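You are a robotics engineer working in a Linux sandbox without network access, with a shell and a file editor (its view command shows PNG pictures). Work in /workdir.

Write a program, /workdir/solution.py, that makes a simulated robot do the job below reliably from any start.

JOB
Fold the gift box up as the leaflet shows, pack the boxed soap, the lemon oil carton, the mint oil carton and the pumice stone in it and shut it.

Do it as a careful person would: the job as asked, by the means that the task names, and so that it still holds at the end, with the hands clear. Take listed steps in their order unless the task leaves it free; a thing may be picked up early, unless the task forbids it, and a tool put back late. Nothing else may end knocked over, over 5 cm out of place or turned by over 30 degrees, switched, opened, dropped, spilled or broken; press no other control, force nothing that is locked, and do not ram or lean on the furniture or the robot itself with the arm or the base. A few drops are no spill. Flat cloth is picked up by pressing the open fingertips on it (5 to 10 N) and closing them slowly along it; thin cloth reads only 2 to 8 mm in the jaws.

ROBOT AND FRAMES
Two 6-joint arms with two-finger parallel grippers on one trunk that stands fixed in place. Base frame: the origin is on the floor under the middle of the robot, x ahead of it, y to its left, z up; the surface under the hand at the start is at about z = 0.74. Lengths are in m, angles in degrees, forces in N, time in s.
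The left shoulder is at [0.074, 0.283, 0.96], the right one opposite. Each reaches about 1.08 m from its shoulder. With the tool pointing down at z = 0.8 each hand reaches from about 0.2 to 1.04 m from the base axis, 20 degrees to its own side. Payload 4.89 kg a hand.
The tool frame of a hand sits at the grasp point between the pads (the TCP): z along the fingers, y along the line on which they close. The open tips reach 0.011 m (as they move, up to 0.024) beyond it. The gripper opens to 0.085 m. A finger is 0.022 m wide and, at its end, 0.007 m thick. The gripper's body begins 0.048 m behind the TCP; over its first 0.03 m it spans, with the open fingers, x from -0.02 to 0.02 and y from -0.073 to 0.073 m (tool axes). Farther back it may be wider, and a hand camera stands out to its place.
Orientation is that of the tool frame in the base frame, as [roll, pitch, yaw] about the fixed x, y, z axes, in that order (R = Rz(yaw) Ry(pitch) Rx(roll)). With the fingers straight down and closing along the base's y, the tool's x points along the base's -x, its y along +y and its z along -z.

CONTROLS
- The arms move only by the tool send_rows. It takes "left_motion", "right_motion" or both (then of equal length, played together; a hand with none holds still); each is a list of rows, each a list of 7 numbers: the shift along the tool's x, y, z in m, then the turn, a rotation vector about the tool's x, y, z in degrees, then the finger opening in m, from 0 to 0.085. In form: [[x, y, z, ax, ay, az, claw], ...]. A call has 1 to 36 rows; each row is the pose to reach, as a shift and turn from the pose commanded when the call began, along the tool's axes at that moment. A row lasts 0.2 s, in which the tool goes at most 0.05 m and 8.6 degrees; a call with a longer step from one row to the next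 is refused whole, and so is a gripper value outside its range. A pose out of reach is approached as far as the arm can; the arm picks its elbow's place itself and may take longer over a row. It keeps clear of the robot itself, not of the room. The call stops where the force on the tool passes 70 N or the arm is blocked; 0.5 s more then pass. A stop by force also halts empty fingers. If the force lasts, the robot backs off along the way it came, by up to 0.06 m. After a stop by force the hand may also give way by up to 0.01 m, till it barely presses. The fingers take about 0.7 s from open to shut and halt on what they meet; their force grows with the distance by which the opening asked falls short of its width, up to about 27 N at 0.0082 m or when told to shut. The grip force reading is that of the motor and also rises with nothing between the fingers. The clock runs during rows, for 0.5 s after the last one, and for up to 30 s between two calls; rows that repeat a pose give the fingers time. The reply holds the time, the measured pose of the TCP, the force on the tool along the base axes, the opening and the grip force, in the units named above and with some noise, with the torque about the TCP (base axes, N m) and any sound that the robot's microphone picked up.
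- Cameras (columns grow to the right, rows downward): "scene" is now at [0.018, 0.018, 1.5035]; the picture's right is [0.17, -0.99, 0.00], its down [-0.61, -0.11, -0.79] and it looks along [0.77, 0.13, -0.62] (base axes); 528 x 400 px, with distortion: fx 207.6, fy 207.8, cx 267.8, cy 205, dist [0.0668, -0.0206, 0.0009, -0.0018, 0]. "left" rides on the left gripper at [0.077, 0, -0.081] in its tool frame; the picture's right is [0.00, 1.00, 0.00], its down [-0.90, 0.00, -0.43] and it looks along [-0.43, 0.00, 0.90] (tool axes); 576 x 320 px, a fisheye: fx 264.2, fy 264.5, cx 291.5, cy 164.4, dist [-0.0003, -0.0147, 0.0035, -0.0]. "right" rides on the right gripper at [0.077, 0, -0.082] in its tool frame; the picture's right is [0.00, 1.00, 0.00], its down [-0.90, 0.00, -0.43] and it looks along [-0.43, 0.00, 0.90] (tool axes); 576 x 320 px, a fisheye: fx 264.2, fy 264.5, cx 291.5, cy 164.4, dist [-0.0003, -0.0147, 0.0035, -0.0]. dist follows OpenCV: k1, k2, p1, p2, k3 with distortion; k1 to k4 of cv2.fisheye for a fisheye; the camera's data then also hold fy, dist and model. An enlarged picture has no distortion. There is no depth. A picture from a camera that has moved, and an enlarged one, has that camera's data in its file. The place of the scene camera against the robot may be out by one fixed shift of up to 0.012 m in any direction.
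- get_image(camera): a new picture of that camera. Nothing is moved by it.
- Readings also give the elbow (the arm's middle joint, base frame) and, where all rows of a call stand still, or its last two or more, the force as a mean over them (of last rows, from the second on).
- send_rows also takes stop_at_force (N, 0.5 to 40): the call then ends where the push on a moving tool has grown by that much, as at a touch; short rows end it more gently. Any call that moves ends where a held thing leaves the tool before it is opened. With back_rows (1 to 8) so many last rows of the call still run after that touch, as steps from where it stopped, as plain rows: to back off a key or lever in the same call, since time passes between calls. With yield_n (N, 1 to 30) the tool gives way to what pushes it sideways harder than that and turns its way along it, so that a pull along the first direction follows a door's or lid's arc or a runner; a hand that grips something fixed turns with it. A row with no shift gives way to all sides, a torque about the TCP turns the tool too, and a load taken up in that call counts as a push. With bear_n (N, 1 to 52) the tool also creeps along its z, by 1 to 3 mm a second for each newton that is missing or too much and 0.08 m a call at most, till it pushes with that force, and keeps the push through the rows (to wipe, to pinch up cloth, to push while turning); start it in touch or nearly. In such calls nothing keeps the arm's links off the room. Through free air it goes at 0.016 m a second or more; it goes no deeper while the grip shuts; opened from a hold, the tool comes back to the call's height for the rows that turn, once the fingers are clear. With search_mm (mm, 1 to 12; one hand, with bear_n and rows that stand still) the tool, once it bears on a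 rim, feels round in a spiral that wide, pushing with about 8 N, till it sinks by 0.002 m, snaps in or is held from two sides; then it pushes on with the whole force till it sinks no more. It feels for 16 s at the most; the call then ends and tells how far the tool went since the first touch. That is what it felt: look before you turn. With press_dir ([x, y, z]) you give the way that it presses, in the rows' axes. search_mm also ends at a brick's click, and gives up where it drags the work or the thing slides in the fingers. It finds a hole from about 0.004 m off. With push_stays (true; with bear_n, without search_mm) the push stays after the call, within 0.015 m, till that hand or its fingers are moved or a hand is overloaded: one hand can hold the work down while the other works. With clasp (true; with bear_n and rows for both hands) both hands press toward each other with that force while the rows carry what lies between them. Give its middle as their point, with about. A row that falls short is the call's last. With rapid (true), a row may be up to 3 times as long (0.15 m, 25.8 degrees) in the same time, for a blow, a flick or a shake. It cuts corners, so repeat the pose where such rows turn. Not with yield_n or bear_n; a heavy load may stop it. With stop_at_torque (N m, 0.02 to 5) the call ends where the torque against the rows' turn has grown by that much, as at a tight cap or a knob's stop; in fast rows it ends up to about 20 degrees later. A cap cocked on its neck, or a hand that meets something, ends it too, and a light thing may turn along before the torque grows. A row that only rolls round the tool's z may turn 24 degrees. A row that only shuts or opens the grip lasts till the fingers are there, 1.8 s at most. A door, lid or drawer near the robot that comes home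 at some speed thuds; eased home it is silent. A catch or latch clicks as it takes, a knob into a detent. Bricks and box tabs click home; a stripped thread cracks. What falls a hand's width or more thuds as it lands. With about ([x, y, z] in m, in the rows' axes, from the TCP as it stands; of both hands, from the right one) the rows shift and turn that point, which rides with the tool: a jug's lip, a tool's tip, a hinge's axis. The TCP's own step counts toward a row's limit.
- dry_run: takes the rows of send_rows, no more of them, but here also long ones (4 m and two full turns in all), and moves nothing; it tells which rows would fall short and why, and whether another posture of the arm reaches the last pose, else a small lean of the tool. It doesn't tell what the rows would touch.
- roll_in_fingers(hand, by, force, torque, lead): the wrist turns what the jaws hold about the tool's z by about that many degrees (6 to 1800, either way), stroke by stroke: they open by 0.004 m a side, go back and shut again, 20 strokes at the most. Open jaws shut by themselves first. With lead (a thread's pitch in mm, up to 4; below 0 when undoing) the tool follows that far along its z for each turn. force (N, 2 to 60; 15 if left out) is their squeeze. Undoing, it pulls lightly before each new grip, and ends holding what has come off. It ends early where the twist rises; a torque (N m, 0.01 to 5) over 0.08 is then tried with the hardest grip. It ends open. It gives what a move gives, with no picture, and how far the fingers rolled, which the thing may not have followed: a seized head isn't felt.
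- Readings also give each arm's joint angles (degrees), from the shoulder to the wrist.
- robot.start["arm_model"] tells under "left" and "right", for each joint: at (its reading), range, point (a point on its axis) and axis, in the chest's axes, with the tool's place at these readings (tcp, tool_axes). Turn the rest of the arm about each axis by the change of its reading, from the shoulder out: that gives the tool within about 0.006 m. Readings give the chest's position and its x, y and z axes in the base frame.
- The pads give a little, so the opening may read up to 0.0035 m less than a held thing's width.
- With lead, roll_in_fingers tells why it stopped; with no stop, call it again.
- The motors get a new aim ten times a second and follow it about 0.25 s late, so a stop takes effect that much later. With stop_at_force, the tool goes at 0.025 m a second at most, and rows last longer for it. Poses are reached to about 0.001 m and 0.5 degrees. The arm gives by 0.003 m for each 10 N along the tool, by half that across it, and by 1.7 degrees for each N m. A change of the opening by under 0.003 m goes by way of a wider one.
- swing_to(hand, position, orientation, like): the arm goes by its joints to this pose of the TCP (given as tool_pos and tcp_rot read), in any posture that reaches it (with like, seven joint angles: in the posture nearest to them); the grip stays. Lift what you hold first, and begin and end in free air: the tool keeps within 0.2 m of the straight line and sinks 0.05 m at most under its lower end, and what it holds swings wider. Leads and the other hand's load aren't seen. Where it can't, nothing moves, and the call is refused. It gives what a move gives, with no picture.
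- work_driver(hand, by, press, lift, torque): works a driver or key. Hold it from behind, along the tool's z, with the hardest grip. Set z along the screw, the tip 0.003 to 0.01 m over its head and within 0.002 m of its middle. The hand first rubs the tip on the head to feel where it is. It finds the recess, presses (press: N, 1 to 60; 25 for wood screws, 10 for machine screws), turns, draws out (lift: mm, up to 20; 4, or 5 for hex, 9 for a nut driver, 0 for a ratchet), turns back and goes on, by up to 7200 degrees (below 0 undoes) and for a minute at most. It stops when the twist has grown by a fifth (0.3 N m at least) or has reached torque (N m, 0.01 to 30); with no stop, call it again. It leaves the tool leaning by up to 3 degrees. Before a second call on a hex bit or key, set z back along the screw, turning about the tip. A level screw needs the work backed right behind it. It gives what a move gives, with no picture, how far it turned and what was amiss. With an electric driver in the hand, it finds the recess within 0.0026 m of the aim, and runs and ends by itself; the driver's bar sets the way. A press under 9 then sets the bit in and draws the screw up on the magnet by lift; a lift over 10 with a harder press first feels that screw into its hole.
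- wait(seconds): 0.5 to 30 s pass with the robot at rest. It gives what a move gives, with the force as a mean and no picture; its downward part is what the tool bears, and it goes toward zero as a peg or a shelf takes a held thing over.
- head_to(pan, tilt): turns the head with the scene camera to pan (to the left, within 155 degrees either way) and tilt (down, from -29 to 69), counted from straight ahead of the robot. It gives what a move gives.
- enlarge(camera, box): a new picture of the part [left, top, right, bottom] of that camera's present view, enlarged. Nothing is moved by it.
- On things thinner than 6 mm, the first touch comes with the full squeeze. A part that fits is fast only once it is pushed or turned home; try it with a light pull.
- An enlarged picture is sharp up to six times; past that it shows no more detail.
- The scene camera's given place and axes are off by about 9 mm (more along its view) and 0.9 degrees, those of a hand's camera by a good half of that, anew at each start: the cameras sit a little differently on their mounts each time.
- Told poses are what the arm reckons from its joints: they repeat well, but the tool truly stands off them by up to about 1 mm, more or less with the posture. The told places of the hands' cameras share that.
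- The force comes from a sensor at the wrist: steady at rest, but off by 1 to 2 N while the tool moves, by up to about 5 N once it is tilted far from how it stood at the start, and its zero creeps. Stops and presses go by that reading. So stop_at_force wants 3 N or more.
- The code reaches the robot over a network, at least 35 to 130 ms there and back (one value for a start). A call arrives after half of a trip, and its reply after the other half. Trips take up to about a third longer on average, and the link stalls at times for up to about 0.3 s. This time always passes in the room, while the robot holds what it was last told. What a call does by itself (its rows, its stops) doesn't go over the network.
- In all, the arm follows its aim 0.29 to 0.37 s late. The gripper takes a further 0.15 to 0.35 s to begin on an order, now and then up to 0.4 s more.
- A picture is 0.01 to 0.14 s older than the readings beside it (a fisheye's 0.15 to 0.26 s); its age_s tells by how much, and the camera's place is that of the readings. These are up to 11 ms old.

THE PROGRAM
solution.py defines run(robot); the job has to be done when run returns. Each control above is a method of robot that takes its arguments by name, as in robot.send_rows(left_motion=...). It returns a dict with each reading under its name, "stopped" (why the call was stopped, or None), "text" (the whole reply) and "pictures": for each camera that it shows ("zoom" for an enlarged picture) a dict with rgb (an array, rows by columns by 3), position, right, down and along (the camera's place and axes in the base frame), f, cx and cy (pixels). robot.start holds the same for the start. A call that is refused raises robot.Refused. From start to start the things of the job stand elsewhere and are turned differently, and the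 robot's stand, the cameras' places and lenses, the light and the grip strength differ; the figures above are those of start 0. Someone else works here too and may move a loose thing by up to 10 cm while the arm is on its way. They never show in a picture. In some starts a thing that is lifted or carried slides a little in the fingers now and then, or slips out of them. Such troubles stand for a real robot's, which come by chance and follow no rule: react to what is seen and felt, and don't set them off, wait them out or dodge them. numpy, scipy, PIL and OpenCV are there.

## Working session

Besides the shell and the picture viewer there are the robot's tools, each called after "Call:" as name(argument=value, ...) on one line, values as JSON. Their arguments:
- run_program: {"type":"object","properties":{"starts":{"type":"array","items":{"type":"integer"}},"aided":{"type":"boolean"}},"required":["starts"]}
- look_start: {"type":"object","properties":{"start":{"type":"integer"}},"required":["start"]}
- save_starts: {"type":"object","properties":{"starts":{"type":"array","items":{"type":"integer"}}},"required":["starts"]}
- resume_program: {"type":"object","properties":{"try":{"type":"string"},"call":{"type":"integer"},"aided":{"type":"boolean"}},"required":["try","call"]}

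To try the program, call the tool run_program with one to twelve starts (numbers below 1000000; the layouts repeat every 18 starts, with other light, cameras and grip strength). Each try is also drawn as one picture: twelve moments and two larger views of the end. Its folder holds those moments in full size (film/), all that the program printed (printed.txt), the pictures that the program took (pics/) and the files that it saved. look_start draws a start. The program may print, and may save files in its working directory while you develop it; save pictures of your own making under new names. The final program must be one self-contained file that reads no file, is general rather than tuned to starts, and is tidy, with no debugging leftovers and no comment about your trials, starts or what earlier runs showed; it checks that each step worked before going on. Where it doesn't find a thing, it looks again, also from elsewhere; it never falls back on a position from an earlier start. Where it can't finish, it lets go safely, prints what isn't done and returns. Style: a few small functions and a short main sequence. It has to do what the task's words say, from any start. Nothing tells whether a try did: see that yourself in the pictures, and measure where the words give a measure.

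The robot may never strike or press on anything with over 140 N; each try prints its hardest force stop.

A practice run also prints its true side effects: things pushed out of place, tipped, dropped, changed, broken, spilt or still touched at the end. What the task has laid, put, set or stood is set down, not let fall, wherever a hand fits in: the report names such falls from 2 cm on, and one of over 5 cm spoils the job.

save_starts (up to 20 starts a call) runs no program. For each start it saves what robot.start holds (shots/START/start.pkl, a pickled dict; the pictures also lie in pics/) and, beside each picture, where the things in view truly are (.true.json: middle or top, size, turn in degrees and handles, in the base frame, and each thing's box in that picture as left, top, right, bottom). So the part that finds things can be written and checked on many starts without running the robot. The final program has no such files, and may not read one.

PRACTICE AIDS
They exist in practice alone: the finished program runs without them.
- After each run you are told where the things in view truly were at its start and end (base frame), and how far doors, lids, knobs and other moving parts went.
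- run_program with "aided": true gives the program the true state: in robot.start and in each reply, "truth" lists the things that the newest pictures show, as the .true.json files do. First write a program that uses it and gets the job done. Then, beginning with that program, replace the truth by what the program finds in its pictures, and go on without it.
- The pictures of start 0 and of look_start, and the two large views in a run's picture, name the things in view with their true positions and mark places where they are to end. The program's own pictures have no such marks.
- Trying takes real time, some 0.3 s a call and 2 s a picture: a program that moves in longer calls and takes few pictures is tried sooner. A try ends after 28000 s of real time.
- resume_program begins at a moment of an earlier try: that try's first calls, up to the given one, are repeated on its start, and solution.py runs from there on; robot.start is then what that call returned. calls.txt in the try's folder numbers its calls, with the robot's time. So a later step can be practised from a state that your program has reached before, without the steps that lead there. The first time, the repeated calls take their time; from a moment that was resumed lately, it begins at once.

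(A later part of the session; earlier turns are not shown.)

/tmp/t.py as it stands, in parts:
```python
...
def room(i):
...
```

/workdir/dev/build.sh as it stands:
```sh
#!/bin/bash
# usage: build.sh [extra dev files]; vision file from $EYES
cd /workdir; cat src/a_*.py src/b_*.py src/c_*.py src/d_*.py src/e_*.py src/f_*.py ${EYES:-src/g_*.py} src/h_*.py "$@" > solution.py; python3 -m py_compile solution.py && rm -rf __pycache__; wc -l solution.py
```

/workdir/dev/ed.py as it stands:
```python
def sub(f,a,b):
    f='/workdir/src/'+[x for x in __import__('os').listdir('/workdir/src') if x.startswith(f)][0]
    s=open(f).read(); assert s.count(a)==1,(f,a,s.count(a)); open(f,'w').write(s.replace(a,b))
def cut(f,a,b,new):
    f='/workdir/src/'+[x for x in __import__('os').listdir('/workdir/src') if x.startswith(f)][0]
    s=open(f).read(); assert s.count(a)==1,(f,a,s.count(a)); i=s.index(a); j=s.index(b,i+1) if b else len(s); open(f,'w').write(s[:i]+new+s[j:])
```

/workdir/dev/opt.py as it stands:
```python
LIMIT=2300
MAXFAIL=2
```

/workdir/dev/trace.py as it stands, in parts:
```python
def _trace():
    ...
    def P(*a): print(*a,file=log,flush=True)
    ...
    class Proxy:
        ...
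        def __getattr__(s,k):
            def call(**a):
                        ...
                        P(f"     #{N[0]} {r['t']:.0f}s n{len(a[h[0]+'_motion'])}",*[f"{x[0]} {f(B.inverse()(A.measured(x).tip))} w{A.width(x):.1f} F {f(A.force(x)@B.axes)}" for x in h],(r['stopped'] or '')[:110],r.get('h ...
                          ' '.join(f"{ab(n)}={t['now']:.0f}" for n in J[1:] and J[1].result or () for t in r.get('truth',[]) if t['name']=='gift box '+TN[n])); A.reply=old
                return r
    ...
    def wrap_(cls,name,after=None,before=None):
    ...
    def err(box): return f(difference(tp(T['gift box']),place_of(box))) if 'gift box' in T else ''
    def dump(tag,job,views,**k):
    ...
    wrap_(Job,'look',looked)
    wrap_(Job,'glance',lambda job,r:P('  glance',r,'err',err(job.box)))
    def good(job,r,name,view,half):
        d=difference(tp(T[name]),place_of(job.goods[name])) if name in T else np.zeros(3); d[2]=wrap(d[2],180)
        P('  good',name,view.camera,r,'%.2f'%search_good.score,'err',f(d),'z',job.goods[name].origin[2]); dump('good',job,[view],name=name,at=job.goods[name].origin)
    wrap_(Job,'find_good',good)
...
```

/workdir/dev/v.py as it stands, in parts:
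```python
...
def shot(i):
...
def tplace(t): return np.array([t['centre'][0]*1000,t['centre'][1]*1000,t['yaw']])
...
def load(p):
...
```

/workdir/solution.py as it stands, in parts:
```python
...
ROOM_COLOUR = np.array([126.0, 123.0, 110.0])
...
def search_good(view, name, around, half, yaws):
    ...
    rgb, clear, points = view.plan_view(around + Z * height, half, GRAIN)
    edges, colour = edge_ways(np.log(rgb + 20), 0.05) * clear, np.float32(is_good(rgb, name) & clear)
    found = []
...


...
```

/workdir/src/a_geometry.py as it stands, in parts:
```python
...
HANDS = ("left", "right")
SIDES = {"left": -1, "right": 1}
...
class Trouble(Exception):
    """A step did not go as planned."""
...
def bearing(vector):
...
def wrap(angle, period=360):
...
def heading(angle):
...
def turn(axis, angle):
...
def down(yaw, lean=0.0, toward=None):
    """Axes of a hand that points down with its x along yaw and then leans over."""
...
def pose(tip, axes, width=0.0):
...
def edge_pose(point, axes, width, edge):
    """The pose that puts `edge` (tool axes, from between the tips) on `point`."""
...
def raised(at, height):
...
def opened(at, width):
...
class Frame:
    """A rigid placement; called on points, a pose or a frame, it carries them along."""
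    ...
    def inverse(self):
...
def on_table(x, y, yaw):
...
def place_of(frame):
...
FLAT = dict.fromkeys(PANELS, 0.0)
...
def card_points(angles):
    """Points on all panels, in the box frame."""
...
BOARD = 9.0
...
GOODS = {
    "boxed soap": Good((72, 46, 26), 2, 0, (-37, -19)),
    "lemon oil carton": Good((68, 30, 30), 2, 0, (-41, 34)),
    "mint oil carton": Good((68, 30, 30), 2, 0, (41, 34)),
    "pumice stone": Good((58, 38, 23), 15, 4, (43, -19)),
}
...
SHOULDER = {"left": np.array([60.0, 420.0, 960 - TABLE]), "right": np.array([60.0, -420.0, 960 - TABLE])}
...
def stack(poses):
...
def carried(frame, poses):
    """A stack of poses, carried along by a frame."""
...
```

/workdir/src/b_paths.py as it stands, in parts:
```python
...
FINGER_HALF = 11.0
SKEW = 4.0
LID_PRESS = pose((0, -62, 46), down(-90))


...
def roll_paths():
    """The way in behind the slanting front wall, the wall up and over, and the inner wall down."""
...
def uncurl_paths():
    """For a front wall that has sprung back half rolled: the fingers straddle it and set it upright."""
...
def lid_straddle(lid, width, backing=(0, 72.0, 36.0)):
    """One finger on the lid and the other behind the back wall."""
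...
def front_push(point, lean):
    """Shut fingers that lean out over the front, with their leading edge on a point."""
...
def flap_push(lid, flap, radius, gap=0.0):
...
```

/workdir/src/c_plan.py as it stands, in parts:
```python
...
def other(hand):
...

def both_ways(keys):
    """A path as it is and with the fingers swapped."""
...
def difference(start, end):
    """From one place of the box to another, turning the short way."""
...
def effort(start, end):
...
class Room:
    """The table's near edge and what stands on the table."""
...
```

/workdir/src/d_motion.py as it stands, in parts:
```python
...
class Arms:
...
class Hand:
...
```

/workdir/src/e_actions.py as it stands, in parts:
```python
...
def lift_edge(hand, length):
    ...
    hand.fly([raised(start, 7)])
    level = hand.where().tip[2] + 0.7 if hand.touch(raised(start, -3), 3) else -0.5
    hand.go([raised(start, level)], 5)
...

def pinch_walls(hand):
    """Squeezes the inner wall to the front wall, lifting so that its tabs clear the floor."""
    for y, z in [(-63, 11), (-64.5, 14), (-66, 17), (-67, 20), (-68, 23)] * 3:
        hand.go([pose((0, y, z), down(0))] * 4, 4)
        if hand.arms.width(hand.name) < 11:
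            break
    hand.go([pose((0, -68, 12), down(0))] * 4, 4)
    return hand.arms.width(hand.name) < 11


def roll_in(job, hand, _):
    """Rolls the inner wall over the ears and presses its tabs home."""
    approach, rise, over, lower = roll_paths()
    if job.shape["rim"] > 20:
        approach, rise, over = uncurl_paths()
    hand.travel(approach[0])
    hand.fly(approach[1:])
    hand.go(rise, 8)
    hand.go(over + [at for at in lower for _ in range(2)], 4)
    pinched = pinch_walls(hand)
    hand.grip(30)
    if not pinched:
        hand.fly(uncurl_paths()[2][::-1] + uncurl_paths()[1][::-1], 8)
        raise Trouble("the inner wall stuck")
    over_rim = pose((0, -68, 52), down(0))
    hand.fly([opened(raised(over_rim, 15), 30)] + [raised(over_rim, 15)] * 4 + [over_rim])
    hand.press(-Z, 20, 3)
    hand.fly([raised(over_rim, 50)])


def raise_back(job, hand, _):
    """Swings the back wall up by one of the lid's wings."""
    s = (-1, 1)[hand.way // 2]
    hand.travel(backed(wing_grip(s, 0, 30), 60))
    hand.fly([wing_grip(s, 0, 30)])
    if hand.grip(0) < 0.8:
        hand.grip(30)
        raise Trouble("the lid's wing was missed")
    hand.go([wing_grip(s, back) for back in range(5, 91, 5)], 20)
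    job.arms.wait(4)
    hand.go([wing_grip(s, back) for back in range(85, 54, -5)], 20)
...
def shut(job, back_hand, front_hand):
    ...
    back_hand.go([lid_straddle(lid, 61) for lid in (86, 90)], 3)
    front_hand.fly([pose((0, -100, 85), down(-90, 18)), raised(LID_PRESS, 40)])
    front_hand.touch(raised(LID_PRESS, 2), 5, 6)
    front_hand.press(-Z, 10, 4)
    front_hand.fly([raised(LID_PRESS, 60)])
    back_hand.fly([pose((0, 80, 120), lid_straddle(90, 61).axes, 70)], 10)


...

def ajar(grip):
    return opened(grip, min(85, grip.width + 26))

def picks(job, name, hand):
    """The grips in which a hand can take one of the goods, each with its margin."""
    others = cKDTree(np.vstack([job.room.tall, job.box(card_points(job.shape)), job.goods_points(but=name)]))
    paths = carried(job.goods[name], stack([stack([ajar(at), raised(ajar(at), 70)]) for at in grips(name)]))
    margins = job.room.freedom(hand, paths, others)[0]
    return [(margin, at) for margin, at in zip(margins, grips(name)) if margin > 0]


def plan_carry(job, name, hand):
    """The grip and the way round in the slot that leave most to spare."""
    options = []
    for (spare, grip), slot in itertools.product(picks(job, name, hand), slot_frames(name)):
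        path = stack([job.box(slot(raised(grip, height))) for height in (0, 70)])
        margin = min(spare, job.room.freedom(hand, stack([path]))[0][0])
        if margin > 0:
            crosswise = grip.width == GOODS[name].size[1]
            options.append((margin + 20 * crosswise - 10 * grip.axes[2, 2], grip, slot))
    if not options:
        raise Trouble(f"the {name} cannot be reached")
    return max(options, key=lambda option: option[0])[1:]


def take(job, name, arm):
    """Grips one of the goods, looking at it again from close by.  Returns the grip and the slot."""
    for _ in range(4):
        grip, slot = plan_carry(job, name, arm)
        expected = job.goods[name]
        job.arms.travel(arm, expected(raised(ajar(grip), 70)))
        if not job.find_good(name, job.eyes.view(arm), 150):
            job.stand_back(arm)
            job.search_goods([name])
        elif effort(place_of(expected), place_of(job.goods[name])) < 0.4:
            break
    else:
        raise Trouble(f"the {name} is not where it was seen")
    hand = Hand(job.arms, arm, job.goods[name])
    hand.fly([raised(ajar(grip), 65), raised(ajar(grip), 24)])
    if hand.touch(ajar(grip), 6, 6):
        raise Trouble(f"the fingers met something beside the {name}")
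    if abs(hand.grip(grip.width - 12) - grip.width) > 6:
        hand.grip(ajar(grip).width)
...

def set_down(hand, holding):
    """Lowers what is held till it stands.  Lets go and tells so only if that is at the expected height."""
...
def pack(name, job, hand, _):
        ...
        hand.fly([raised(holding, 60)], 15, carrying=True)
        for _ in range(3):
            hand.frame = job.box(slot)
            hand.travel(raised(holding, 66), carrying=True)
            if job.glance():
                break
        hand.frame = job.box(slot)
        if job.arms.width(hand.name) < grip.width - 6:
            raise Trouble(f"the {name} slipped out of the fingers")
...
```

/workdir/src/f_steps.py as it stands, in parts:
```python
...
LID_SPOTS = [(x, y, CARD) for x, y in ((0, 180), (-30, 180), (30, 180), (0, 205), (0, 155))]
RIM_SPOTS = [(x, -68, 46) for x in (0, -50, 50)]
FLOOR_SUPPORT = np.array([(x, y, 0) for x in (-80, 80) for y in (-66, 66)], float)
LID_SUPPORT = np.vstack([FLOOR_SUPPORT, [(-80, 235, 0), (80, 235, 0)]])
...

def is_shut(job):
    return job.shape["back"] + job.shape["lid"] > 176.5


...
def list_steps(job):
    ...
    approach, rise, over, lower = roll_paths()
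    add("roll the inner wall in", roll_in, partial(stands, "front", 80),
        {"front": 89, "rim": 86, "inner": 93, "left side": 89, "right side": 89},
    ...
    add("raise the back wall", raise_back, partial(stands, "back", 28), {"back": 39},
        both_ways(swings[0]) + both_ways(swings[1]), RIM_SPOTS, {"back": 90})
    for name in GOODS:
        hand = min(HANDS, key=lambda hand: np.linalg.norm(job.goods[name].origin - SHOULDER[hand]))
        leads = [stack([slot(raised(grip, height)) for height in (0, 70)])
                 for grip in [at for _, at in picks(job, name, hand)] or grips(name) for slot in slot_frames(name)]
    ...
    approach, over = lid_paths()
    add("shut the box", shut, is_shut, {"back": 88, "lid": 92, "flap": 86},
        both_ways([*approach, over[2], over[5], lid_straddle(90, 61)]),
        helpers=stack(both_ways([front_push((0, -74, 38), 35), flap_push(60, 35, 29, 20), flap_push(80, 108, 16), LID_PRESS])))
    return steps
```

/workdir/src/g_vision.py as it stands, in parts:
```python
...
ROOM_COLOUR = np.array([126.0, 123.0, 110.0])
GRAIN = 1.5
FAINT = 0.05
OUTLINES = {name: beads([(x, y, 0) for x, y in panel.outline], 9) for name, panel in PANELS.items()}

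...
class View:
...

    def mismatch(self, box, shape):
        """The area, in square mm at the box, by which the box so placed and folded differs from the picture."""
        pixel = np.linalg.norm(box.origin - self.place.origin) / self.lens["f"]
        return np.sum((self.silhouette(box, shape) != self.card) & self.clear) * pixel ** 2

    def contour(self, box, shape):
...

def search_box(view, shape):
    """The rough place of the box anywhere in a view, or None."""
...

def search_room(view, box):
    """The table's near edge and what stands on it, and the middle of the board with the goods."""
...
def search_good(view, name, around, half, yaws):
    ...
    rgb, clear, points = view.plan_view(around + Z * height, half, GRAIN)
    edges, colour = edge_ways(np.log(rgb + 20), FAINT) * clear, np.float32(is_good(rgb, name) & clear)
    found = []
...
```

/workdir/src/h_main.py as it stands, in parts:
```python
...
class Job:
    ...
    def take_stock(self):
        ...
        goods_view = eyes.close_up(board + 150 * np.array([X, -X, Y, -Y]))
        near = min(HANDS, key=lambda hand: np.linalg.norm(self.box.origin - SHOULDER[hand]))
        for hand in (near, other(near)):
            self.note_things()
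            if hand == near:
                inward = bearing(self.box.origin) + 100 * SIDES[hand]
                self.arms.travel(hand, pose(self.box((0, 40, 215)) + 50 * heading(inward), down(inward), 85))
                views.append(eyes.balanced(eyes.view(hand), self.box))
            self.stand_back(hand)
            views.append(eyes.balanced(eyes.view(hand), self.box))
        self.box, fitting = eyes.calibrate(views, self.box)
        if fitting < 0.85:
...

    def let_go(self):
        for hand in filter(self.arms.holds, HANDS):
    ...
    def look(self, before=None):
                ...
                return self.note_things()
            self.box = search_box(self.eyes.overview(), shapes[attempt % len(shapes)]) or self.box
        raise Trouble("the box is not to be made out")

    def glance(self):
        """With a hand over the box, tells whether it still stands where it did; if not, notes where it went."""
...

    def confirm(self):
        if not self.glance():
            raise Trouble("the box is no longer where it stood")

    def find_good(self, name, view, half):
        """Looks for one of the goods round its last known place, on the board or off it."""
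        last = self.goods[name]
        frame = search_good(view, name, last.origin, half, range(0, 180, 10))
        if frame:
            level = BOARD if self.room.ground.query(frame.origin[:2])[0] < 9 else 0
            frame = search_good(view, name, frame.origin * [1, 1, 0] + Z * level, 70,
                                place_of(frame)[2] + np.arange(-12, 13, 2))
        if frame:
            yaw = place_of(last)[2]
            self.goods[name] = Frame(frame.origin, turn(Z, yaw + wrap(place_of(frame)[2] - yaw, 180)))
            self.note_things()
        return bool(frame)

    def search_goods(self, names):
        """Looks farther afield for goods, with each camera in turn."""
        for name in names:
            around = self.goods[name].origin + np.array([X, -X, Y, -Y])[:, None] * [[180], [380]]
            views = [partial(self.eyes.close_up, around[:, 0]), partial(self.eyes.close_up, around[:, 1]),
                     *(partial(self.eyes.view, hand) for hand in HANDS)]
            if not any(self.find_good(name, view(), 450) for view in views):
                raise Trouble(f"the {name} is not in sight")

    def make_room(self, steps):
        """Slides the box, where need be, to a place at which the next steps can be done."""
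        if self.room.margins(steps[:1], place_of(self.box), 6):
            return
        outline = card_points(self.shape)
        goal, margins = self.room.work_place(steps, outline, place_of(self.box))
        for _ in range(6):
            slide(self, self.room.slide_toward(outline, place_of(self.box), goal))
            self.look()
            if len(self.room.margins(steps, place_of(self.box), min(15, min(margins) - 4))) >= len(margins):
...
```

```bash
cd /workdir && python3 - <<'E'
exec(open('/workdir/dev/ed.py').read())
# vision
sub('g','GRAIN = 1.5\nFAINT = 0.05\n','GRAIN = 1.5\n')
sub('g','+ 20), FAINT)','+ 20), 0.05)')
cut('g','def search_box(view, shape):','def search_room','''def search_box(view, shape, around=np.zeros(3), half=1400):
    """The rough place of the box anywhere in a part of a view, or None."""
    _, _, points = view.plan_view(around, half, 6)
    on_card = sample(np.float32(view.card), view.project(points.reshape(-1, 3))).reshape(points.shape[:2]) > 0.5
    on_card &= view.place.inverse()(points)[..., 2] > 0.6 * np.linalg.norm(points - view.place.origin, axis=-1)

    def centred(blob, yaw):
        seen, middle = view.project(points[blob]).mean(0), points[blob].mean(0)
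        slope = (view.project(middle + [X, Y]) - view.project(middle)).T
        drawn = np.argwhere(view.silhouette(on_table(*middle[:2], yaw), shape)).mean(0)[::-1]
        return on_table(*middle[:2] + np.linalg.solve(slope, seen - drawn), yaw)

    guesses = [min((centred(blob, yaw) for yaw in range(first, first + 60, 10)), key=lambda box: view.mismatch(box, shape))
               for blob in blobs(morph(on_card, cv2.MORPH_OPEN, 3))[:2] for first in range(0, 360, 60)]
    fits = [fit_box([view], box, shape) for box in sorted(guesses, key=lambda box: view.mismatch(box, shape))[:6]]
    found = [(view.mismatch(box, shape) * (1.2 - fitting), box) for box, _, fitting in fits if fitting > 0.75]
    return min(found, key=lambda option: option[0], default=(0, None))[1]


''')
sub('h',"search_box(self.eyes.overview(), shapes[attempt % len(shapes)]) or self.box","search_box(self.eyes.overview(), shapes[attempt % len(shapes)], self.box.origin, 450) or self.box")
cut('h','    def glance(self):','    def make_room','''    def confirm(self):
        """With a hand over the box, makes sure that it still stands where it did, as far as that shows."""
        for camera in ("scene", *sorted(HANDS, key=lambda hand: -self.arms.told[hand].tip[2])):
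            view = self.eyes.view(camera) if camera in HANDS else self.eyes.close_up(self.box(card_points(self.shape)))
            if view.clear[view.silhouette(self.box, self.shape)].sum() > 0.45 * view.area(self.box, self.shape):
                box, _, fitting = fit_box([view], self.box, self.shape)
                if fitting < 0.6 or np.hypot(*(box.origin - self.box.origin)[:2]) > 6:
                    raise Trouble("the box is no longer where it stood")
                return

    def find_good(self, name, view, half):
        """Looks for one of the goods round its last known place, on the board or off it."""
        last = self.goods[name]
        score, frame = search_good(view, name, last.origin, half, range(0, 180, 10))
        if score < (0.5 if GOODS[name].bulge else 0.3):
            return False
        level = BOARD if self.room.ground.query(frame.origin[:2])[0] < 9 else 0
        _, frame = search_good(view, name, frame.origin * [1, 1, 0] + Z * level, 90,
                               place_of(frame)[2] + np.arange(-12, 13, 2))
        yaw = place_of(last)[2]
        self.goods[name] = Frame(frame.origin, turn(Z, yaw + wrap(place_of(frame)[2] - yaw, 180)))
        self.note_things()
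        return True

    def search_goods(self, names):
        """Looks farther afield for goods, with each camera in turn and then from above."""
        for name in names:
            last = self.goods[name].origin
            around = last + np.array([X, -X, Y, -Y])[:, None] * [[180], [380]]
            views = [partial(self.eyes.close_up, around[:, 0]), partial(self.eyes.close_up, around[:, 1]),
                     *(partial(self.eyes.view, hand) for hand in HANDS),
                     *(partial(self.view_from_above, point) for point in (self.box.origin, last))]
            if not any(self.find_good(name, view(), 500) for view in views):
                raise Trouble(f"the {name} is not in sight")

''')
sub('h','''        near = min(HANDS, key=lambda hand: np.linalg.norm(self.box.origin - SHOULDER[hand]))
        for hand in (near, other(near)):
            self.note_things()
            if hand == near:
                inward = bearing(self.box.origin) + 100 * SIDES[hand]
                self.arms.travel(hand, pose(self.box((0, 40, 215)) + 50 * heading(inward), down(inward), 85))
                views.append(eyes.balanced(eyes.view(hand), self.box))
            self.stand_back(hand)
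            views.append(eyes.balanced(eyes.view(hand), self.box))
''','''        views.append(eyes.balanced(self.view_from_above(self.box((0, 40, 0))), self.box))
        self.stand_back(other(views[-1].camera))
        views += [eyes.balanced(eyes.view(hand), self.box) for hand in HANDS]
''')
sub('h','''    def let_go(self):''','''    def view_from_above(self, point):
        """A picture from the nearer hand, held over a point for that moment."""
        hand = nearer(point)
        inward = bearing(point) + 100 * SIDES[hand]
        self.note_things()
        self.arms.travel(hand, pose(point + 215 * Z + 50 * heading(inward), down(inward), 85))
        view = self.eyes.view(hand)
        self.stand_back(hand)
        return view

    def let_go(self):''')
sub('c','''def both_ways(keys):''','''def nearer(point):
    return min(HANDS, key=lambda hand: np.linalg.norm(point - SHOULDER[hand]))


def both_ways(keys):''')
sub('f','''        hand = min(HANDS, key=lambda hand: np.linalg.norm(job.goods[name].origin - SHOULDER[hand]))
''','''        hand = nearer(job.goods[name].origin)
''')
sub('g','''    def mismatch(self, box, shape):
        """The area, in square mm at the box, by which the box so placed and folded differs from the picture."""
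        pixel = np.linalg.norm(box.origin - self.place.origin) / self.lens["f"]
        return np.sum((self.silhouette(box, shape) != self.card) & self.clear) * pixel ** 2
''','''    def area(self, mask, box):
        """The size of the clear part of a mask, in square mm at the box."""
        return np.sum(mask & self.clear) * (np.linalg.norm(box.origin - self.place.origin) / self.lens["f"]) ** 2

    def mismatch(self, box, shape):
        """The area by which the box so placed and folded differs from the picture."""
        return self.area(self.silhouette(box, shape) != self.card, box)
''')
sub('h',"if view.clear[view.silhouette(self.box, self.shape)].sum() > 0.45 * view.area(self.box, self.shape):","if view.area(view.silhouette(self.box, self.shape), self.box) > 18000:")
# actions
sub('e',"if hand.touch(raised(start, -3), 3) else -0.5","if hand.touch(raised(start, -3), 3) else 0.8")
cut('e','def pinch_walls(hand):','def raise_back','''def pinch_walls(hand):
    """Squeezes the inner wall to the front wall, lifting so that its tabs clear the floor."""
    for y, z in [(-63, 11), (-64.5, 14), (-66, 17), (-67, 20), (-68, 23)] * 3:
        hand.go([pose((0, y, z), down(0))] * 4, 4)
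        if hand.arms.width(hand.name) < 11:
            return True
    return False


def is_locked(job):
    return job.arms.heard.count("click") >= 2


def stroke_down(job, hand):
    """With the walls pinched, drags the inner one down, so that its tabs enter their slots."""
    for stroke in range(2):
        if stroke:
            hand.grip(17)
            hand.go([pose((0, -66, 22), down(0), 17)], 8)
            hand.grip(3.4)
        hand.go([opened(hand.local(job.arms.told[hand.name]), 3.4)] * 2, 4)
        hand.touch(pose((0, -67.5, -1), down(0), 3.4), 2, 40)
        if is_locked(job):
            return


def roll_in(job, hand, _):
    """Rolls the inner wall over the ears and presses its tabs home."""
    approach, rise, over, lower = roll_paths()
    if job.shape["rim"] > 20:
        approach, rise, over = uncurl_paths()
    hand.travel(approach[0])
    hand.fly(approach[1:])
    hand.go(rise, 8)
    hand.go(over + [at for at in lower for _ in range(2)], 4)
    if not pinch_walls(hand):
        hand.grip(30)
        hand.fly(uncurl_paths()[2][::-1] + uncurl_paths()[1][::-1], 8)
        raise Trouble("the inner wall stuck")
    stroke_down(job, hand)
    hand.grip(30)
    over_rim = pose((0, -68, 52), down(0))
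    hand.fly([opened(raised(over_rim, 15), 30)] + [raised(over_rim, 15)] * 4 + [over_rim])
    hand.press(-Z, 20, 3)
    hand.fly([raised(over_rim, 50)])


''')
sub('e','''    front_hand.fly([pose((0, -100, 85), down(-90, 18)), raised(LID_PRESS, 40)])
    front_hand.touch(raised(LID_PRESS, 2), 5, 6)
    front_hand.press(-Z, 10, 4)
    front_hand.fly([raised(LID_PRESS, 60)])
    back_hand.fly([pose((0, 80, 120), lid_straddle(90, 61).axes, 70)], 10)
''','''    job.arms.wait(2)
    back_hand.fly([pose((0, 80, 120), lid_straddle(90, 61).axes, 70)], 10)


def press_lid(job, hand, _):
    """Presses the lid's front edge down till it is level with the front wall."""
    at = LID_PRESSES[hand.way // 2]
    hand.travel(raised(at, 60))
    hand.touch(raised(at, 1), 5, 6)
    hand.press(-Z, 10, 4)
    hand.fly([raised(at, 60)], 10)
''')
sub('b','LID_PRESS = pose((0, -62, 46), down(-90))\n','''LID_PRESSES = [edge_pose((0, -62, 46), down(toward, lean), 0, (FINGER_HALF * (lean > 0), 0, 0))
               for toward, lean in ((0, 0), (0, 15), (180, 15), (0, 30), (180, 30))]
''')
cut('e','def ajar(grip):','def set_down','''def picks(job, name, hand):
    """The grips in which a hand can take one of the goods, each with its margin."""
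    others = cKDTree(np.vstack([job.room.tall, job.box(card_points(job.shape)), job.goods_points(but=name)]))
    paths = carried(job.goods[name], stack([stack([at, raised(at, 70)]) for at in grips(name)]))
    margins = job.room.freedom(hand, paths, others)[0]
    return [(margin, at) for margin, at in zip(margins, grips(name)) if margin > 0]


def plan_carry(job, name, hand):
    """The grip, its opening on the way down and the way round in the slot that leave most to spare."""
    options = []
    for (spare, grip), slot in itertools.product(picks(job, name, hand), slot_frames(name)):
        path = stack([job.box(slot(raised(grip, height))) for height in (0, 70)])
        margin = min(spare, job.room.freedom(hand, stack([path]))[0][0])
        if margin > 0:
            crosswise = grip.width == GOODS[name].size[1]
            ajar = opened(grip, min(85, grip.width + np.clip(8 + 1.5 * spare, 10, 26)))
            options.append((min(margin, 20) + 20 * crosswise - 10 * grip.axes[2, 2], grip, ajar, slot))
    if not options:
        raise Trouble(f"the {name} cannot be reached")
    return max(options, key=lambda option: option[0])[1:]


def take(job, name, arm):
    """Grips one of the goods, looking at it again from close by.  Returns the grip and the slot."""
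    for _ in range(4):
        grip, ajar, slot = plan_carry(job, name, arm)
        expected = job.goods[name]
        job.arms.travel(arm, expected(raised(ajar, 70)))
        if not job.find_good(name, job.eyes.view(arm), 150):
            job.stand_back(arm)
            job.search_goods([name])
            job.arms.travel(arm, expected(raised(ajar, 70)))
        if effort(place_of(expected), place_of(job.goods[name])) < 0.25:
            break
    else:
        raise Trouble(f"the {name} is not where it was seen")
    hand = Hand(job.arms, arm, job.goods[name])
    hand.fly([raised(ajar, 65), raised(ajar, 36)])
    if hand.touch(ajar, 6, 6):
        raise Trouble(f"the fingers met something beside the {name}")
    if abs(hand.grip(grip.width - 12) - grip.width) > 6:
        hand.grip(ajar.width)
        raise Trouble(f"the {name} was not gripped squarely")
    return grip, slot


''')
sub('e','''        job.arms.travel(arm, expected(raised(ajar, 70)))
        if not job.find_good(name, job.eyes.view(arm), 150):
            job.stand_back(arm)
            job.search_goods([name])
            job.arms.travel(arm, expected(raised(ajar, 70)))
        if effort(place_of(expected), place_of(job.goods[name])) < 0.25:
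            break
    else:
        raise Trouble(f"the {name} is not where it was seen")
    hand = Hand(job.arms, arm, job.goods[name])
''','''        job.arms.travel(arm, expected(raised(ajar, 70)))
        seen = job.find_good(name, job.eyes.view(arm), 150)
        if not seen:
            job.stand_back(arm)
            job.search_goods([name])
        if effort(place_of(expected), place_of(job.goods[name])) < 0.3:
            break
    else:
        raise Trouble(f"the {name} is not where it was seen")
    hand = Hand(job.arms, arm, job.goods[name])
    if not seen:
        hand.travel(raised(ajar, 70))
''')
cut('e','''        for _ in range(3):
            hand.frame = job.box(slot)''','''        if job.arms.width(hand.name) < grip.width - 6''','''        hand.frame = job.box(slot)
        hand.travel(raised(holding, 66), carrying=True)
        job.confirm()
''')
# steps
sub('f','RIM_SPOTS = [(x, -68, 46) for x in (0, -50, 50)]\n','')
sub('f','both_ways(swings[0]) + both_ways(swings[1]), RIM_SPOTS,','both_ways(swings[0]) + both_ways(swings[1]), FLOOR_SPOTS,')
sub('f','''def is_shut(job):
    return job.shape["back"] + job.shape["lid"] > 176.5
''','''def is_shut(least, job):
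    return job.shape["back"] + job.shape["lid"] > least
''')
sub('f','roll_in, partial(stands, "front", 80),','roll_in, is_locked,')
cut('f','    add("shut the box"','    return steps','''    closed = {"back": 88, "lid": 92, "flap": 86}
    add("shut the box", shut, partial(is_shut, 166), closed,
        both_ways([*approach, over[2], over[5], lid_straddle(90, 61)]),
        helpers=stack(both_ways([front_push((0, -74, 38), 35), flap_push(60, 35, 29, 20), flap_push(80, 108, 16)])))
    add("press the lid home", press_lid, partial(is_shut, 176.5), closed,
        [way for at in LID_PRESSES for way in both_ways([raised(at, 60), at])])
''')
s=open('/workdir/dev/trace.py').read()
s=s.replace("""    wrap_(Job,'glance',lambda job,r:P('  glance',r,'err',err(job.box)))
""","""    wrap_(Job,'confirm',lambda job,r:P('  confirmed err',err(job.box)))
    sg=search_good; SC=[]
    def sg_(*a): r=sg(*a); SC.append(r[0]); return r
    G['search_good']=sg_
""").replace("'%.2f'%search_good.score","np.round(SC,2)").replace("dump('good',job,[view],name=name,at=job.goods[name].origin)","SC.clear(); dump('good',job,[view],name=name,at=job.goods[name].origin)")
open('/workdir/dev/trace.py','w').write(s)
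E
cat /tmp/t1.py; grep -n "glance" src/*
```

```text
exec(open('/workdir/dev/v.py').read())
for f in sorted(glob.glob('/workdir/runs/047_start*/*_state.pkl')):
    S=pickle.load(open(f,'rb'))
    if not any(k in S['step'] for k in ('left side','roll','shut','left wing','soap')): continue
    class J: pass
    job=J(); job.room=Room(*S['room']); job.box=on_table(*S['box']); job.shape=S['shape']; job.goods={n:Frame(*g) for n,g in S['goods'].items()}
    job.goods_points=lambda but=None: Job.goods_points(job,but)
    try: steps=list_steps(job)
    except Exception as e: print(f,'ERR',e); continue
    st=[s for s in steps if s.name==S['step']][0]; c=job.room.choose(st,job.box)
    print(f[-26:],st.name,round(c.margin),c.hand)
```

```bash
cd /workdir && cat > /tmp/t2.py <<'E'
exec(open('/workdir/dev/v.py').read())
for f in sorted(glob.glob('/workdir/runs/050_start*/*_state.pkl')):
    S=pickle.load(open(f,'rb'))
    if not any(k in S['step'] for k in ('raise',)): continue
    class J: pass
    job=J(); job.room=Room(*S['room']); job.box=on_table(*S['box']); job.shape=S['shape']; job.goods={n:Frame(*g) for n,g in S['goods'].items()}
    job.goods_points=lambda but=None: Job.goods_points(job,but)
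    steps=list_steps(job); i=[s.name for s in steps].index(S['step'])
    c=job.room.choose(steps[i],job.box); z=-steps[i].helpers.axes[c.helper or 0,0][:,2]
    print(f[-26:],S['box'],len(steps[i].helpers.tip),steps[i].helpers.tip[c.helper or 0,0],round(bearing(z)),[round(max(-1,job.room.choose(st,job.box).margin)) for st in steps[i:]], [round(plan_carry(job,n,nearer(job.goods[n].origin))[1].width-GOODS[n].size[1]) for n in GOODS if job.room.choose(steps[i+1+list(GOODS).index(n)],job.box).margin>0])
for i in (20,24):
  for f in sorted(glob.glob(f'/workdir/runs/050_start{i}/*_cal.pkl')):
    d=load(f); v=d['V'][-1]; v=View('scene',v.lens,np.zeros(6),ROOM_COLOUR/np.median(v.lens['rgb'],(0,1)),v.arms); t=time.time(); b=search_box(v,FLAT); print(f,difference(tplace(d['truth']['gift box']),place_of(b)),time.time()-t)
E
python3 /tmp/t2.py; cat > /tmp/t3.py <<'E'
exec(open('/workdir/dev/v.py').read())
for p in sorted(glob.glob('/workdir/shots/*')):
    i=int(p.split('/')[-1]); s,T,A=shot(i)
    class R: start=s
    E=Eyes(R,A); v=E.view('scene',s['pictures']['scene']); b=search_box(v,FLAT)
    print(i,b and difference(tplace(T['gift box']),place_of(b)).round(),'vis %.2f'%v.clear[v.silhouette(on_table(*tplace(T['gift box'])),FLAT)].mean(),end=' | ')
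E
python3 /tmp/t3.py
```

```text
/050_start20/247_state.pkl [658.7 195.5  -0.7] 116 [ 0.   8.2 10.1] -90 [14, 14, 14, 14, 14, 14, 14] [26, 26, 26, 26]
/050_start21/266_state.pkl [775.3 200.7 104.7] 116 [-25.8 -30.3   5.4] 150 [1, 30, 30, 30, 30, -1, 30] [26, 26, 26, 46]
/050_start23/217_state.pkl [652.9 219.8  -0.3] 116 [ 0.   8.2 10.1] -90 [9, 9, 9, 9, 9, 9, 9] [26, 26, 26, 26]
/050_start27/311_state.pkl [ 761.9 -231.6   74.8] 116 [8.4 4.9 7.9] -150 [-1, 30, 30, 30, 30, -1, 30] [26, 26, 26, 26]
/050_start29/216_state.pkl [681.3 119.9  -0.2] 116 [-26.6 -20.1   7.9] -150 [30, 30, 30, 30, 30, 30, 30] [26, 26, 26, 26]
/050_start30/217_state.pkl [652.2 219.8  -0.9] 116 [ 0.   8.2 10.1] -90 [9, 9, 9, 9, 9, 9, 9] [26, 26, 26, 26]
/050_start31/227_state.pkl [683.1 150.1  -0.1] 116 [-26.6 -20.1   7.9] -150 [30, 30, 30, 30, 30, 30, 30] [39, 26, 26, 26]
/050_start31/244_state.pkl [675.7 115.5   4.1] 116 [-26.6 -20.1   7.9] -150 [27, 27, 27, 27, 27, 27, 27] [39, 26, 26, 26]
/workdir/runs/050_start20/011_cal.pkl [ 3.6 -4.3  2. ] 1.1798717975616455
/workdir/runs/050_start20/023_cal.pkl [ 3.7 -4.7  2.1] 1.0723505020141602
/workdir/runs/050_start20/040_cal.pkl [21.6  7.2  2.3] 1.0373480319976807
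/workdir/runs/050_start24/011_cal.pkl [-22.5   2.2   0.9] 0.8934786319732666
/workdir/runs/050_start24/023_cal.pkl [-22.8   3.    0.8] 0.9592063426971436
0 [22.  6. -0.] vis 1.00 | 1 [29. -1.  1.] vis 0.98 | 10 [-13.  -1.   0.] vis 0.86 | 11 [ 8. 11.  0.] vis 0.97 | 12 None vis 0.76 | 13 [-8. -4. -1.] vis 0.90 | 14 [ 34. -33.  -1.] vis 1.00 | 15 [ 1.  5. -0.] vis 0.73 | 16 [-22.   2.   2.] vis 0.90 | 17 [-2.  8.  1.] vis 1.00 | 2 [19. 19.  0.] vis 0.77 | 3 [ 8. -1.  0.] vis 0.93 | 4 [ 8. 10.  0.] vis 0.98 | 5 [ 4. -6.  1.] vis 1.00 | 6 [10.  3.  1.] vis 0.99 | 7 [ -1. -31.   0.] vis 0.94 | 8 [36.  5. -0.] vis 0.92 | 9 [ 23. -24.   2.] vis 1.00 | 
```

```bash
cd /workdir && cat > dev/sum.sh <<'E'
#!/bin/bash
# usage: sum.sh 051
for d in /workdir/runs/$1_start*; do echo "--- ${d##*_} $(grep -c '^==' $d/log.txt) attempts, $(grep -c '  slide' $d/log.txt) slides; repeats: $(grep '^==' $d/log.txt | sed -E 's/^== #[0-9]+ real [0-9]+ cpu [0-9]+ //; s/ -?[0-9]+ (left|right) [0-9].*//' | uniq -cd | tr -s ' ' | tr '\n' ';')"; grep -E '^!!|Traceback|Error|LIMIT|TOO' $d/log.txt | cut -c1-130 | uniq -c | tail -${2:-4}; done
E
chmod +x dev/sum.sh; dev/build.sh dev/opt.py dev/trace.py && python3 -m py_compile solution.py
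```

```text
1796 solution.py
```

Call:
run_program(starts=[18,20,21,22,23,24,25,26,27,29,30,31], aided=true)

```text
start 18: the program ran to its end; ended at 886 s after 343 calls; force stops 0; side effects: none; picture: runs/051_start18/film.png
truly, at the start (base frame, m): gift box middle [0.773, 0.242, 0.741], turned 26.0 degrees; boxed soap middle [0.951, -0.167, 0.762], turned -170.0 degrees; gift box inside top [0.772, 0.244, 0.743], turned 26.0 degrees; lemon oil carton middle [0.938, -0.053, 0.764], turned -90.0 degrees; mint oil carton middle [0.844, -0.063, 0.764], turned -79.0 degrees; pumice stone middle [0.842, -0.179, 0.76], turned -94.0 degrees; gift box left back ear middle [0.631, 0.275, 0.741], turned to 0.0 degrees (shut 90.0, open 0.0); gift box left side middle [0.672, 0.192, 0.741], turned to 0.0 degrees (shut 90.0, open 0.0); gift box left lid wing middle [0.599, 0.362, 0.741], turned to 0.0 degrees (shut 90.0, open 0.0); gift box left front ear middle [0.714, 0.107, 0.741], turned to -0.0 degrees (shut 90.0, open 0.0); gift box back wall middle [0.732, 0.326, 0.741], turned to -0.0 degrees (shut 90.0, open 0.0); gift box lid middle [0.693, 0.405, 0.741], turned to 0.0 degrees (shut 90.0, open 0.0); gift box lid flap middle [0.656, 0.48, 0.741], turned to 0.0 degrees (shut 90.0, open 0.0); gift box front wall middle [0.814, 0.158, 0.741], turned to -0.0 degrees (shut 90.0, open 0.0); gift box wall top middle [0.825, 0.136, 0.741], turned to -0.0 degrees (shut 90.0, open 0.0); gift box inner wall middle [0.836, 0.114, 0.741], turned to 0.0 degrees (shut 90.0, open 0.0)
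truly, at the end (base frame, m): gift box middle [0.648, 0.204, 0.741], turned 1.0 degrees; gift box wall top middle [0.649, 0.135, 0.785], turned to 85.6 degrees (shut 90.0, open 0.0); gift box front wall middle [0.649, 0.132, 0.763], turned to 89.3 degrees (shut 90.0, open 0.0); gift box left front ear middle [0.584, 0.135, 0.763], turned to 89.5 degrees (shut 90.0, open 0.0); gift box inner wall middle [0.649, 0.139, 0.764], turned to 93.5 degrees (shut 90.0, open 0.0); gift box lid flap middle [0.648, 0.143, 0.762], turned to 84.4 degrees (shut 90.0, open 0.0); gift box back wall middle [0.647, 0.276, 0.763], turned to 87.2 degrees (shut 90.0, open 0.0); gift box left lid wing middle [0.56, 0.208, 0.766], turned to 87.5 degrees (shut 90.0, open 0.0); gift box left side middle [0.556, 0.203, 0.763], turned to 89.6 degrees (shut 90.0, open 0.0); goods board middle [0.895, -0.113, 0.744], turned -174.0 degrees; gift box lid middle [0.648, 0.211, 0.782], turned to 95.1 degrees (shut 90.0, open 0.0); gift box right side middle [0.74, 0.205, 0.763], turned to 89.6 degrees (shut 90.0, open 0.0); gift box right lid wing middle [0.735, 0.21, 0.766], turned to 87.9 degrees (shut 90.0, open 0.0)
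truly, parts that move: gift box left back ear turns from 90 (shut) to 0 (open) degrees: 0 at the start, -24.3 to 144 on the way, 89.4 at the end; gift box left side turns from 90 (shut) to 0 (open) degrees: 0 at the start, 0 to 145.1 on the way, 89.6 at the end; gift box left lid wing turns from 90 (shut) to 0 (open) degrees: 0 at the start, 0 to 154.5 on the way, 87.5 at the end; gift box left front ear turns from 90 (shut) to 0 (open) degrees: -0 at the start, -24.3 to 158.8 on the way, 89.5 at the end; gift box back wall turns from 90 (shut) to 0 (open) degrees: -0 at the start, -0.2 to 90.6 on the way, 87.2 at the end; gift box lid turns from 90 (shut) to 0 (open) degrees: 0 at the start, -0.3 to 95.1 on the way, 95.1 at the end; gift box lid flap turns from 90 (shut) to 0 (open) degrees: 0 at the start, 0 to 99.6 on the way, 84.4 at the end; gift box front wall turns from 90 (shut) to 0 (open) degrees: -0 at the start, -0 to 90.6 on the way, 89.3 at the end
The box is folded, packed and shut.
last: press the lid home real 1775

start 20: the program ran to its end; ended at 870 s after 340 calls; force stops 0; side effects: none; picture: runs/051_start20/film.png
truly, at the start (base frame, m): gift box middle [0.789, 0.129, 0.741], turned 40.0 degrees; boxed soap middle [0.781, -0.24, 0.762], turned 92.0 degrees; gift box inside top [0.788, 0.13, 0.743], turned 40.0 degrees; lemon oil carton middle [0.896, -0.244, 0.764], turned 172.0 degrees; mint oil carton middle [0.899, -0.149, 0.764], turned -177.0 degrees; pumice stone middle [0.785, -0.13, 0.76], turned 168.0 degrees; gift box left lid wing middle [0.592, 0.204, 0.741], turned to 0.0 degrees (shut 90.0, open 0.0); gift box left back ear middle [0.643, 0.127, 0.741], turned to 0.0 degrees (shut 90.0,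 open 0.0); gift box lid middle [0.673, 0.268, 0.741], turned to -0.0 degrees (shut 90.0, open 0.0); gift box lid flap middle [0.619, 0.332, 0.741], turned to 0.0 degrees (shut 90.0, open 0.0); gift box left side middle [0.702, 0.056, 0.741], turned to 0.0 degrees (shut 90.0, open 0.0); gift box back wall middle [0.729, 0.2, 0.741], turned to -0.0 degrees (shut 90.0, open 0.0); gift box right lid wing middle [0.75, 0.336, 0.741], turned to 0.0 degrees (shut 90.0, open 0.0); gift box left front ear middle [0.763, -0.017, 0.741], turned to -0.0 degrees (shut 90.0, open 0.0); gift box right back ear middle [0.816, 0.272, 0.741], turned to 0.0 degrees (shut 90.0, open 0.0); goods board middle [0.843, -0.192, 0.744], turned 88.0 degrees
truly, at the end (base frame, m): gift box middle [0.656, 0.186, 0.741], turned -1.0 degrees; gift box wall top middle [0.655, 0.117, 0.785], turned to 84.2 degrees (shut 90.0, open 0.0); gift box left back ear middle [0.59, 0.255, 0.763], turned to 89.3 degrees (shut 90.0, open 0.0); gift box front wall middle [0.655, 0.114, 0.763], turned to 89.3 degrees (shut 90.0, open 0.0); goods board middle [0.843, -0.192, 0.744], turned 88.0 degrees; gift box left front ear middle [0.591, 0.118, 0.763], turned to 89.5 degrees (shut 90.0, open 0.0); gift box inner wall middle [0.655, 0.121, 0.764], turned to 94.8 degrees (shut 90.0, open 0.0); gift box lid flap middle [0.656, 0.125, 0.767], turned to 86.4 degrees (shut 90.0, open 0.0); gift box left lid wing middle [0.569, 0.191, 0.768], turned to 87.3 degrees (shut 90.0, open 0.0); gift box back wall middle [0.657, 0.258, 0.763], turned to 87.0 degrees (shut 90.0, open 0.0); gift box left side middle [0.564, 0.187, 0.763], turned to 89.1 degrees (shut 90.0, open 0.0); gift box lid middle [0.656, 0.193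, 0.784], turned to 93.0 degrees (shut 90.0, open 0.0); gift box right lid wing middle [0.744, 0.189, 0.768], turned to 88.8 degrees (shut 90.0, open 0.0); gift box right side middle [0.748, 0.185, 0.763], turned to 89.1 degrees (shut 90.0, open 0.0)
truly, parts that move: gift box left lid wing turns from 90 (shut) to 0 (open) degrees: 0 at the start, -0.9 to 155 on the way, 87.3 at the end; gift box left back ear turns from 90 (shut) to 0 (open) degrees: 0 at the start, -20.7 to 148.2 on the way, 89.3 at the end; gift box lid turns from 90 (shut) to 0 (open) degrees: -0 at the start, -1.4 to 93 on the way, 93 at the end; gift box lid flap turns from 90 (shut) to 0 (open) degrees: 0 at the start, 0 to 101.4 on the way, 86.4 at the end; gift box left side turns from 90 (shut) to 0 (open) degrees: 0 at the start, 0 to 143.7 on the way, 89.1 at the end; gift box back wall turns from 90 (shut) to 0 (open) degrees: -0 at the start, -0.1 to 90.6 on the way, 87 at the end; gift box right lid wing turns from 90 (shut) to 0 (open) degrees: 0 at the start, 0 to 155.8 on the way, 88.8 at the end; gift box left front ear turns from 90 (shut) to 0 (open) degrees: -0 at the start, -20.8 to 147.6 on the way, 89.5 at the end
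The box is folded, packed and shut.
last: press the lid home real 1739

start 21: the program ran to its end; ended at 560 s after 219 calls; force stops 0; side effects: none; picture: runs/051_start21/film.png
truly, at the start (base frame, m): gift box middle [0.826, 0.244, 0.741], turned 27.0 degrees; boxed soap middle [0.876, -0.166, 0.762], turned 161.0 degrees; gift box inside top [0.826, 0.245, 0.743], turned 27.0 degrees; lemon oil carton middle [0.922, -0.06, 0.764], turned -119.0 degrees; mint oil carton middle [0.835, -0.023, 0.764], turned -108.0 degrees; pumice stone middle [0.775, -0.122, 0.76], turned -123.0 degrees; gift box left back ear middle [0.684, 0.276, 0.741], turned to 0.0 degrees (shut 90.0, open 0.0); gift box left side middle [0.725, 0.193, 0.741], turned to 0.0 degrees (shut 90.0, open 0.0); gift box left lid wing middle [0.652, 0.362, 0.741], turned to 0.0 degrees (shut 90.0, open 0.0); gift box back wall middle [0.785, 0.327, 0.741], turned to -0.0 degrees (shut 90.0, open 0.0); gift box left front ear middle [0.768, 0.108, 0.741], turned to -0.0 degrees (shut 90.0, open 0.0); gift box lid middle [0.745, 0.406, 0.741], turned to -0.0 degrees (shut 90.0, open 0.0); goods board middle [0.854, -0.091, 0.744], turned 157.0 degrees; gift box front wall middle [0.868, 0.16, 0.741], turned to -0.0 degrees (shut 90.0, open 0.0); gift box lid flap middle [0.707, 0.48, 0.741], turned to 0.0 degrees (shut 90.0, open 0.0); gift box wall top middle [0.88, 0.138, 0.741], turned to -0.0 degrees (shut 90.0, open 0.0)
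truly, at the end (base frame, m): gift box middle [0.782, 0.18, 0.741], turned -60.0 degrees; boxed soap middle [0.876, -0.166, 0.762], turned 161.0 degrees; gift box inside top [0.783, 0.181, 0.743], turned -60.0 degrees; lemon oil carton middle [0.922, -0.06, 0.764], turned -119.0 degrees; mint oil carton middle [0.835, -0.023, 0.764], turned -108.0 degrees; pumice stone middle [0.775, -0.122, 0.76], turned -123.0 degrees; goods board middle [0.854, -0.091, 0.744], turned 157.0 degrees; gift box left side middle [0.735, 0.262, 0.763], turned to 83.3 degrees (shut 90.0, open 0.0); gift box right front ear middle [0.754, 0.087, 0.766], turned to 86.0 degrees (shut 90.0, open 0.0); gift box left front ear middle [0.688, 0.204, 0.766], turned to 86.6 degrees (shut 90.0, open 0.0); gift box left back ear middle [0.81, 0.276, 0.766], turned to 82.3 degrees (shut 90.0, open 0.0); gift box right side middle [0.828, 0.098, 0.763], turned to 83.6 degrees (shut 90.0, open 0.0); gift box inner wall middle [0.712, 0.14, 0.789], turned to 71.8 degrees (shut 90.0, open 0.0); gift box wall top middle [0.695, 0.131, 0.778], turned to 35.8 degrees (shut 90.0, open 0.0); gift box front wall middle [0.707, 0.138, 0.758], turned to 49.7 degrees (shut 90.0, open 0.0); gift box left lid wing middle [0.891, 0.36, 0.742], turned to 0.1 degrees (shut 90.0, open 0.0)
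truly, parts that move: gift box left back ear turns from 90 (shut) to 0 (open) degrees: 0 at the start, -23.1 to 142.2 on the way, 82.3 at the end; gift box left side turns from 90 (shut) to 0 (open) degrees: 0 at the start, 0 to 144.5 on the way, 83.3 at the end; gift box left lid wing turns from 90 (shut) to 0 (open) degrees: 0 at the start, 0 to 0.1 on the way, 0.1 at the end; gift box back wall turns from 90 (shut) to 0 (open) degrees: -0 at the start, -0 to 0.3 on the way, 0.2 at the end; gift box left front ear turns from 90 (shut) to 0 (open) degrees: -0 at the start, -23.1 to 149.7 on the way, 86.6 at the end; gift box lid turns from 90 (shut) to 0 (open) degrees: -0 at the start, -0.1 to -0 on the way, -0 at the end; gift box front wall turns from 90 (shut) to 0 (open) degrees: -0 at the start, -0 to 90.7 on the way, 49.7 at the end; gift box lid flap turns from 90 (shut) to 0 (open) degrees: 0 at the start, 0 to 0 on the way, 0 at the end
last: roll the inner wall in real 1127

start 22: the program ran to its end; ended at 784 s after 293 calls; force stops 0; side effects: none; picture: runs/051_start22/film.png
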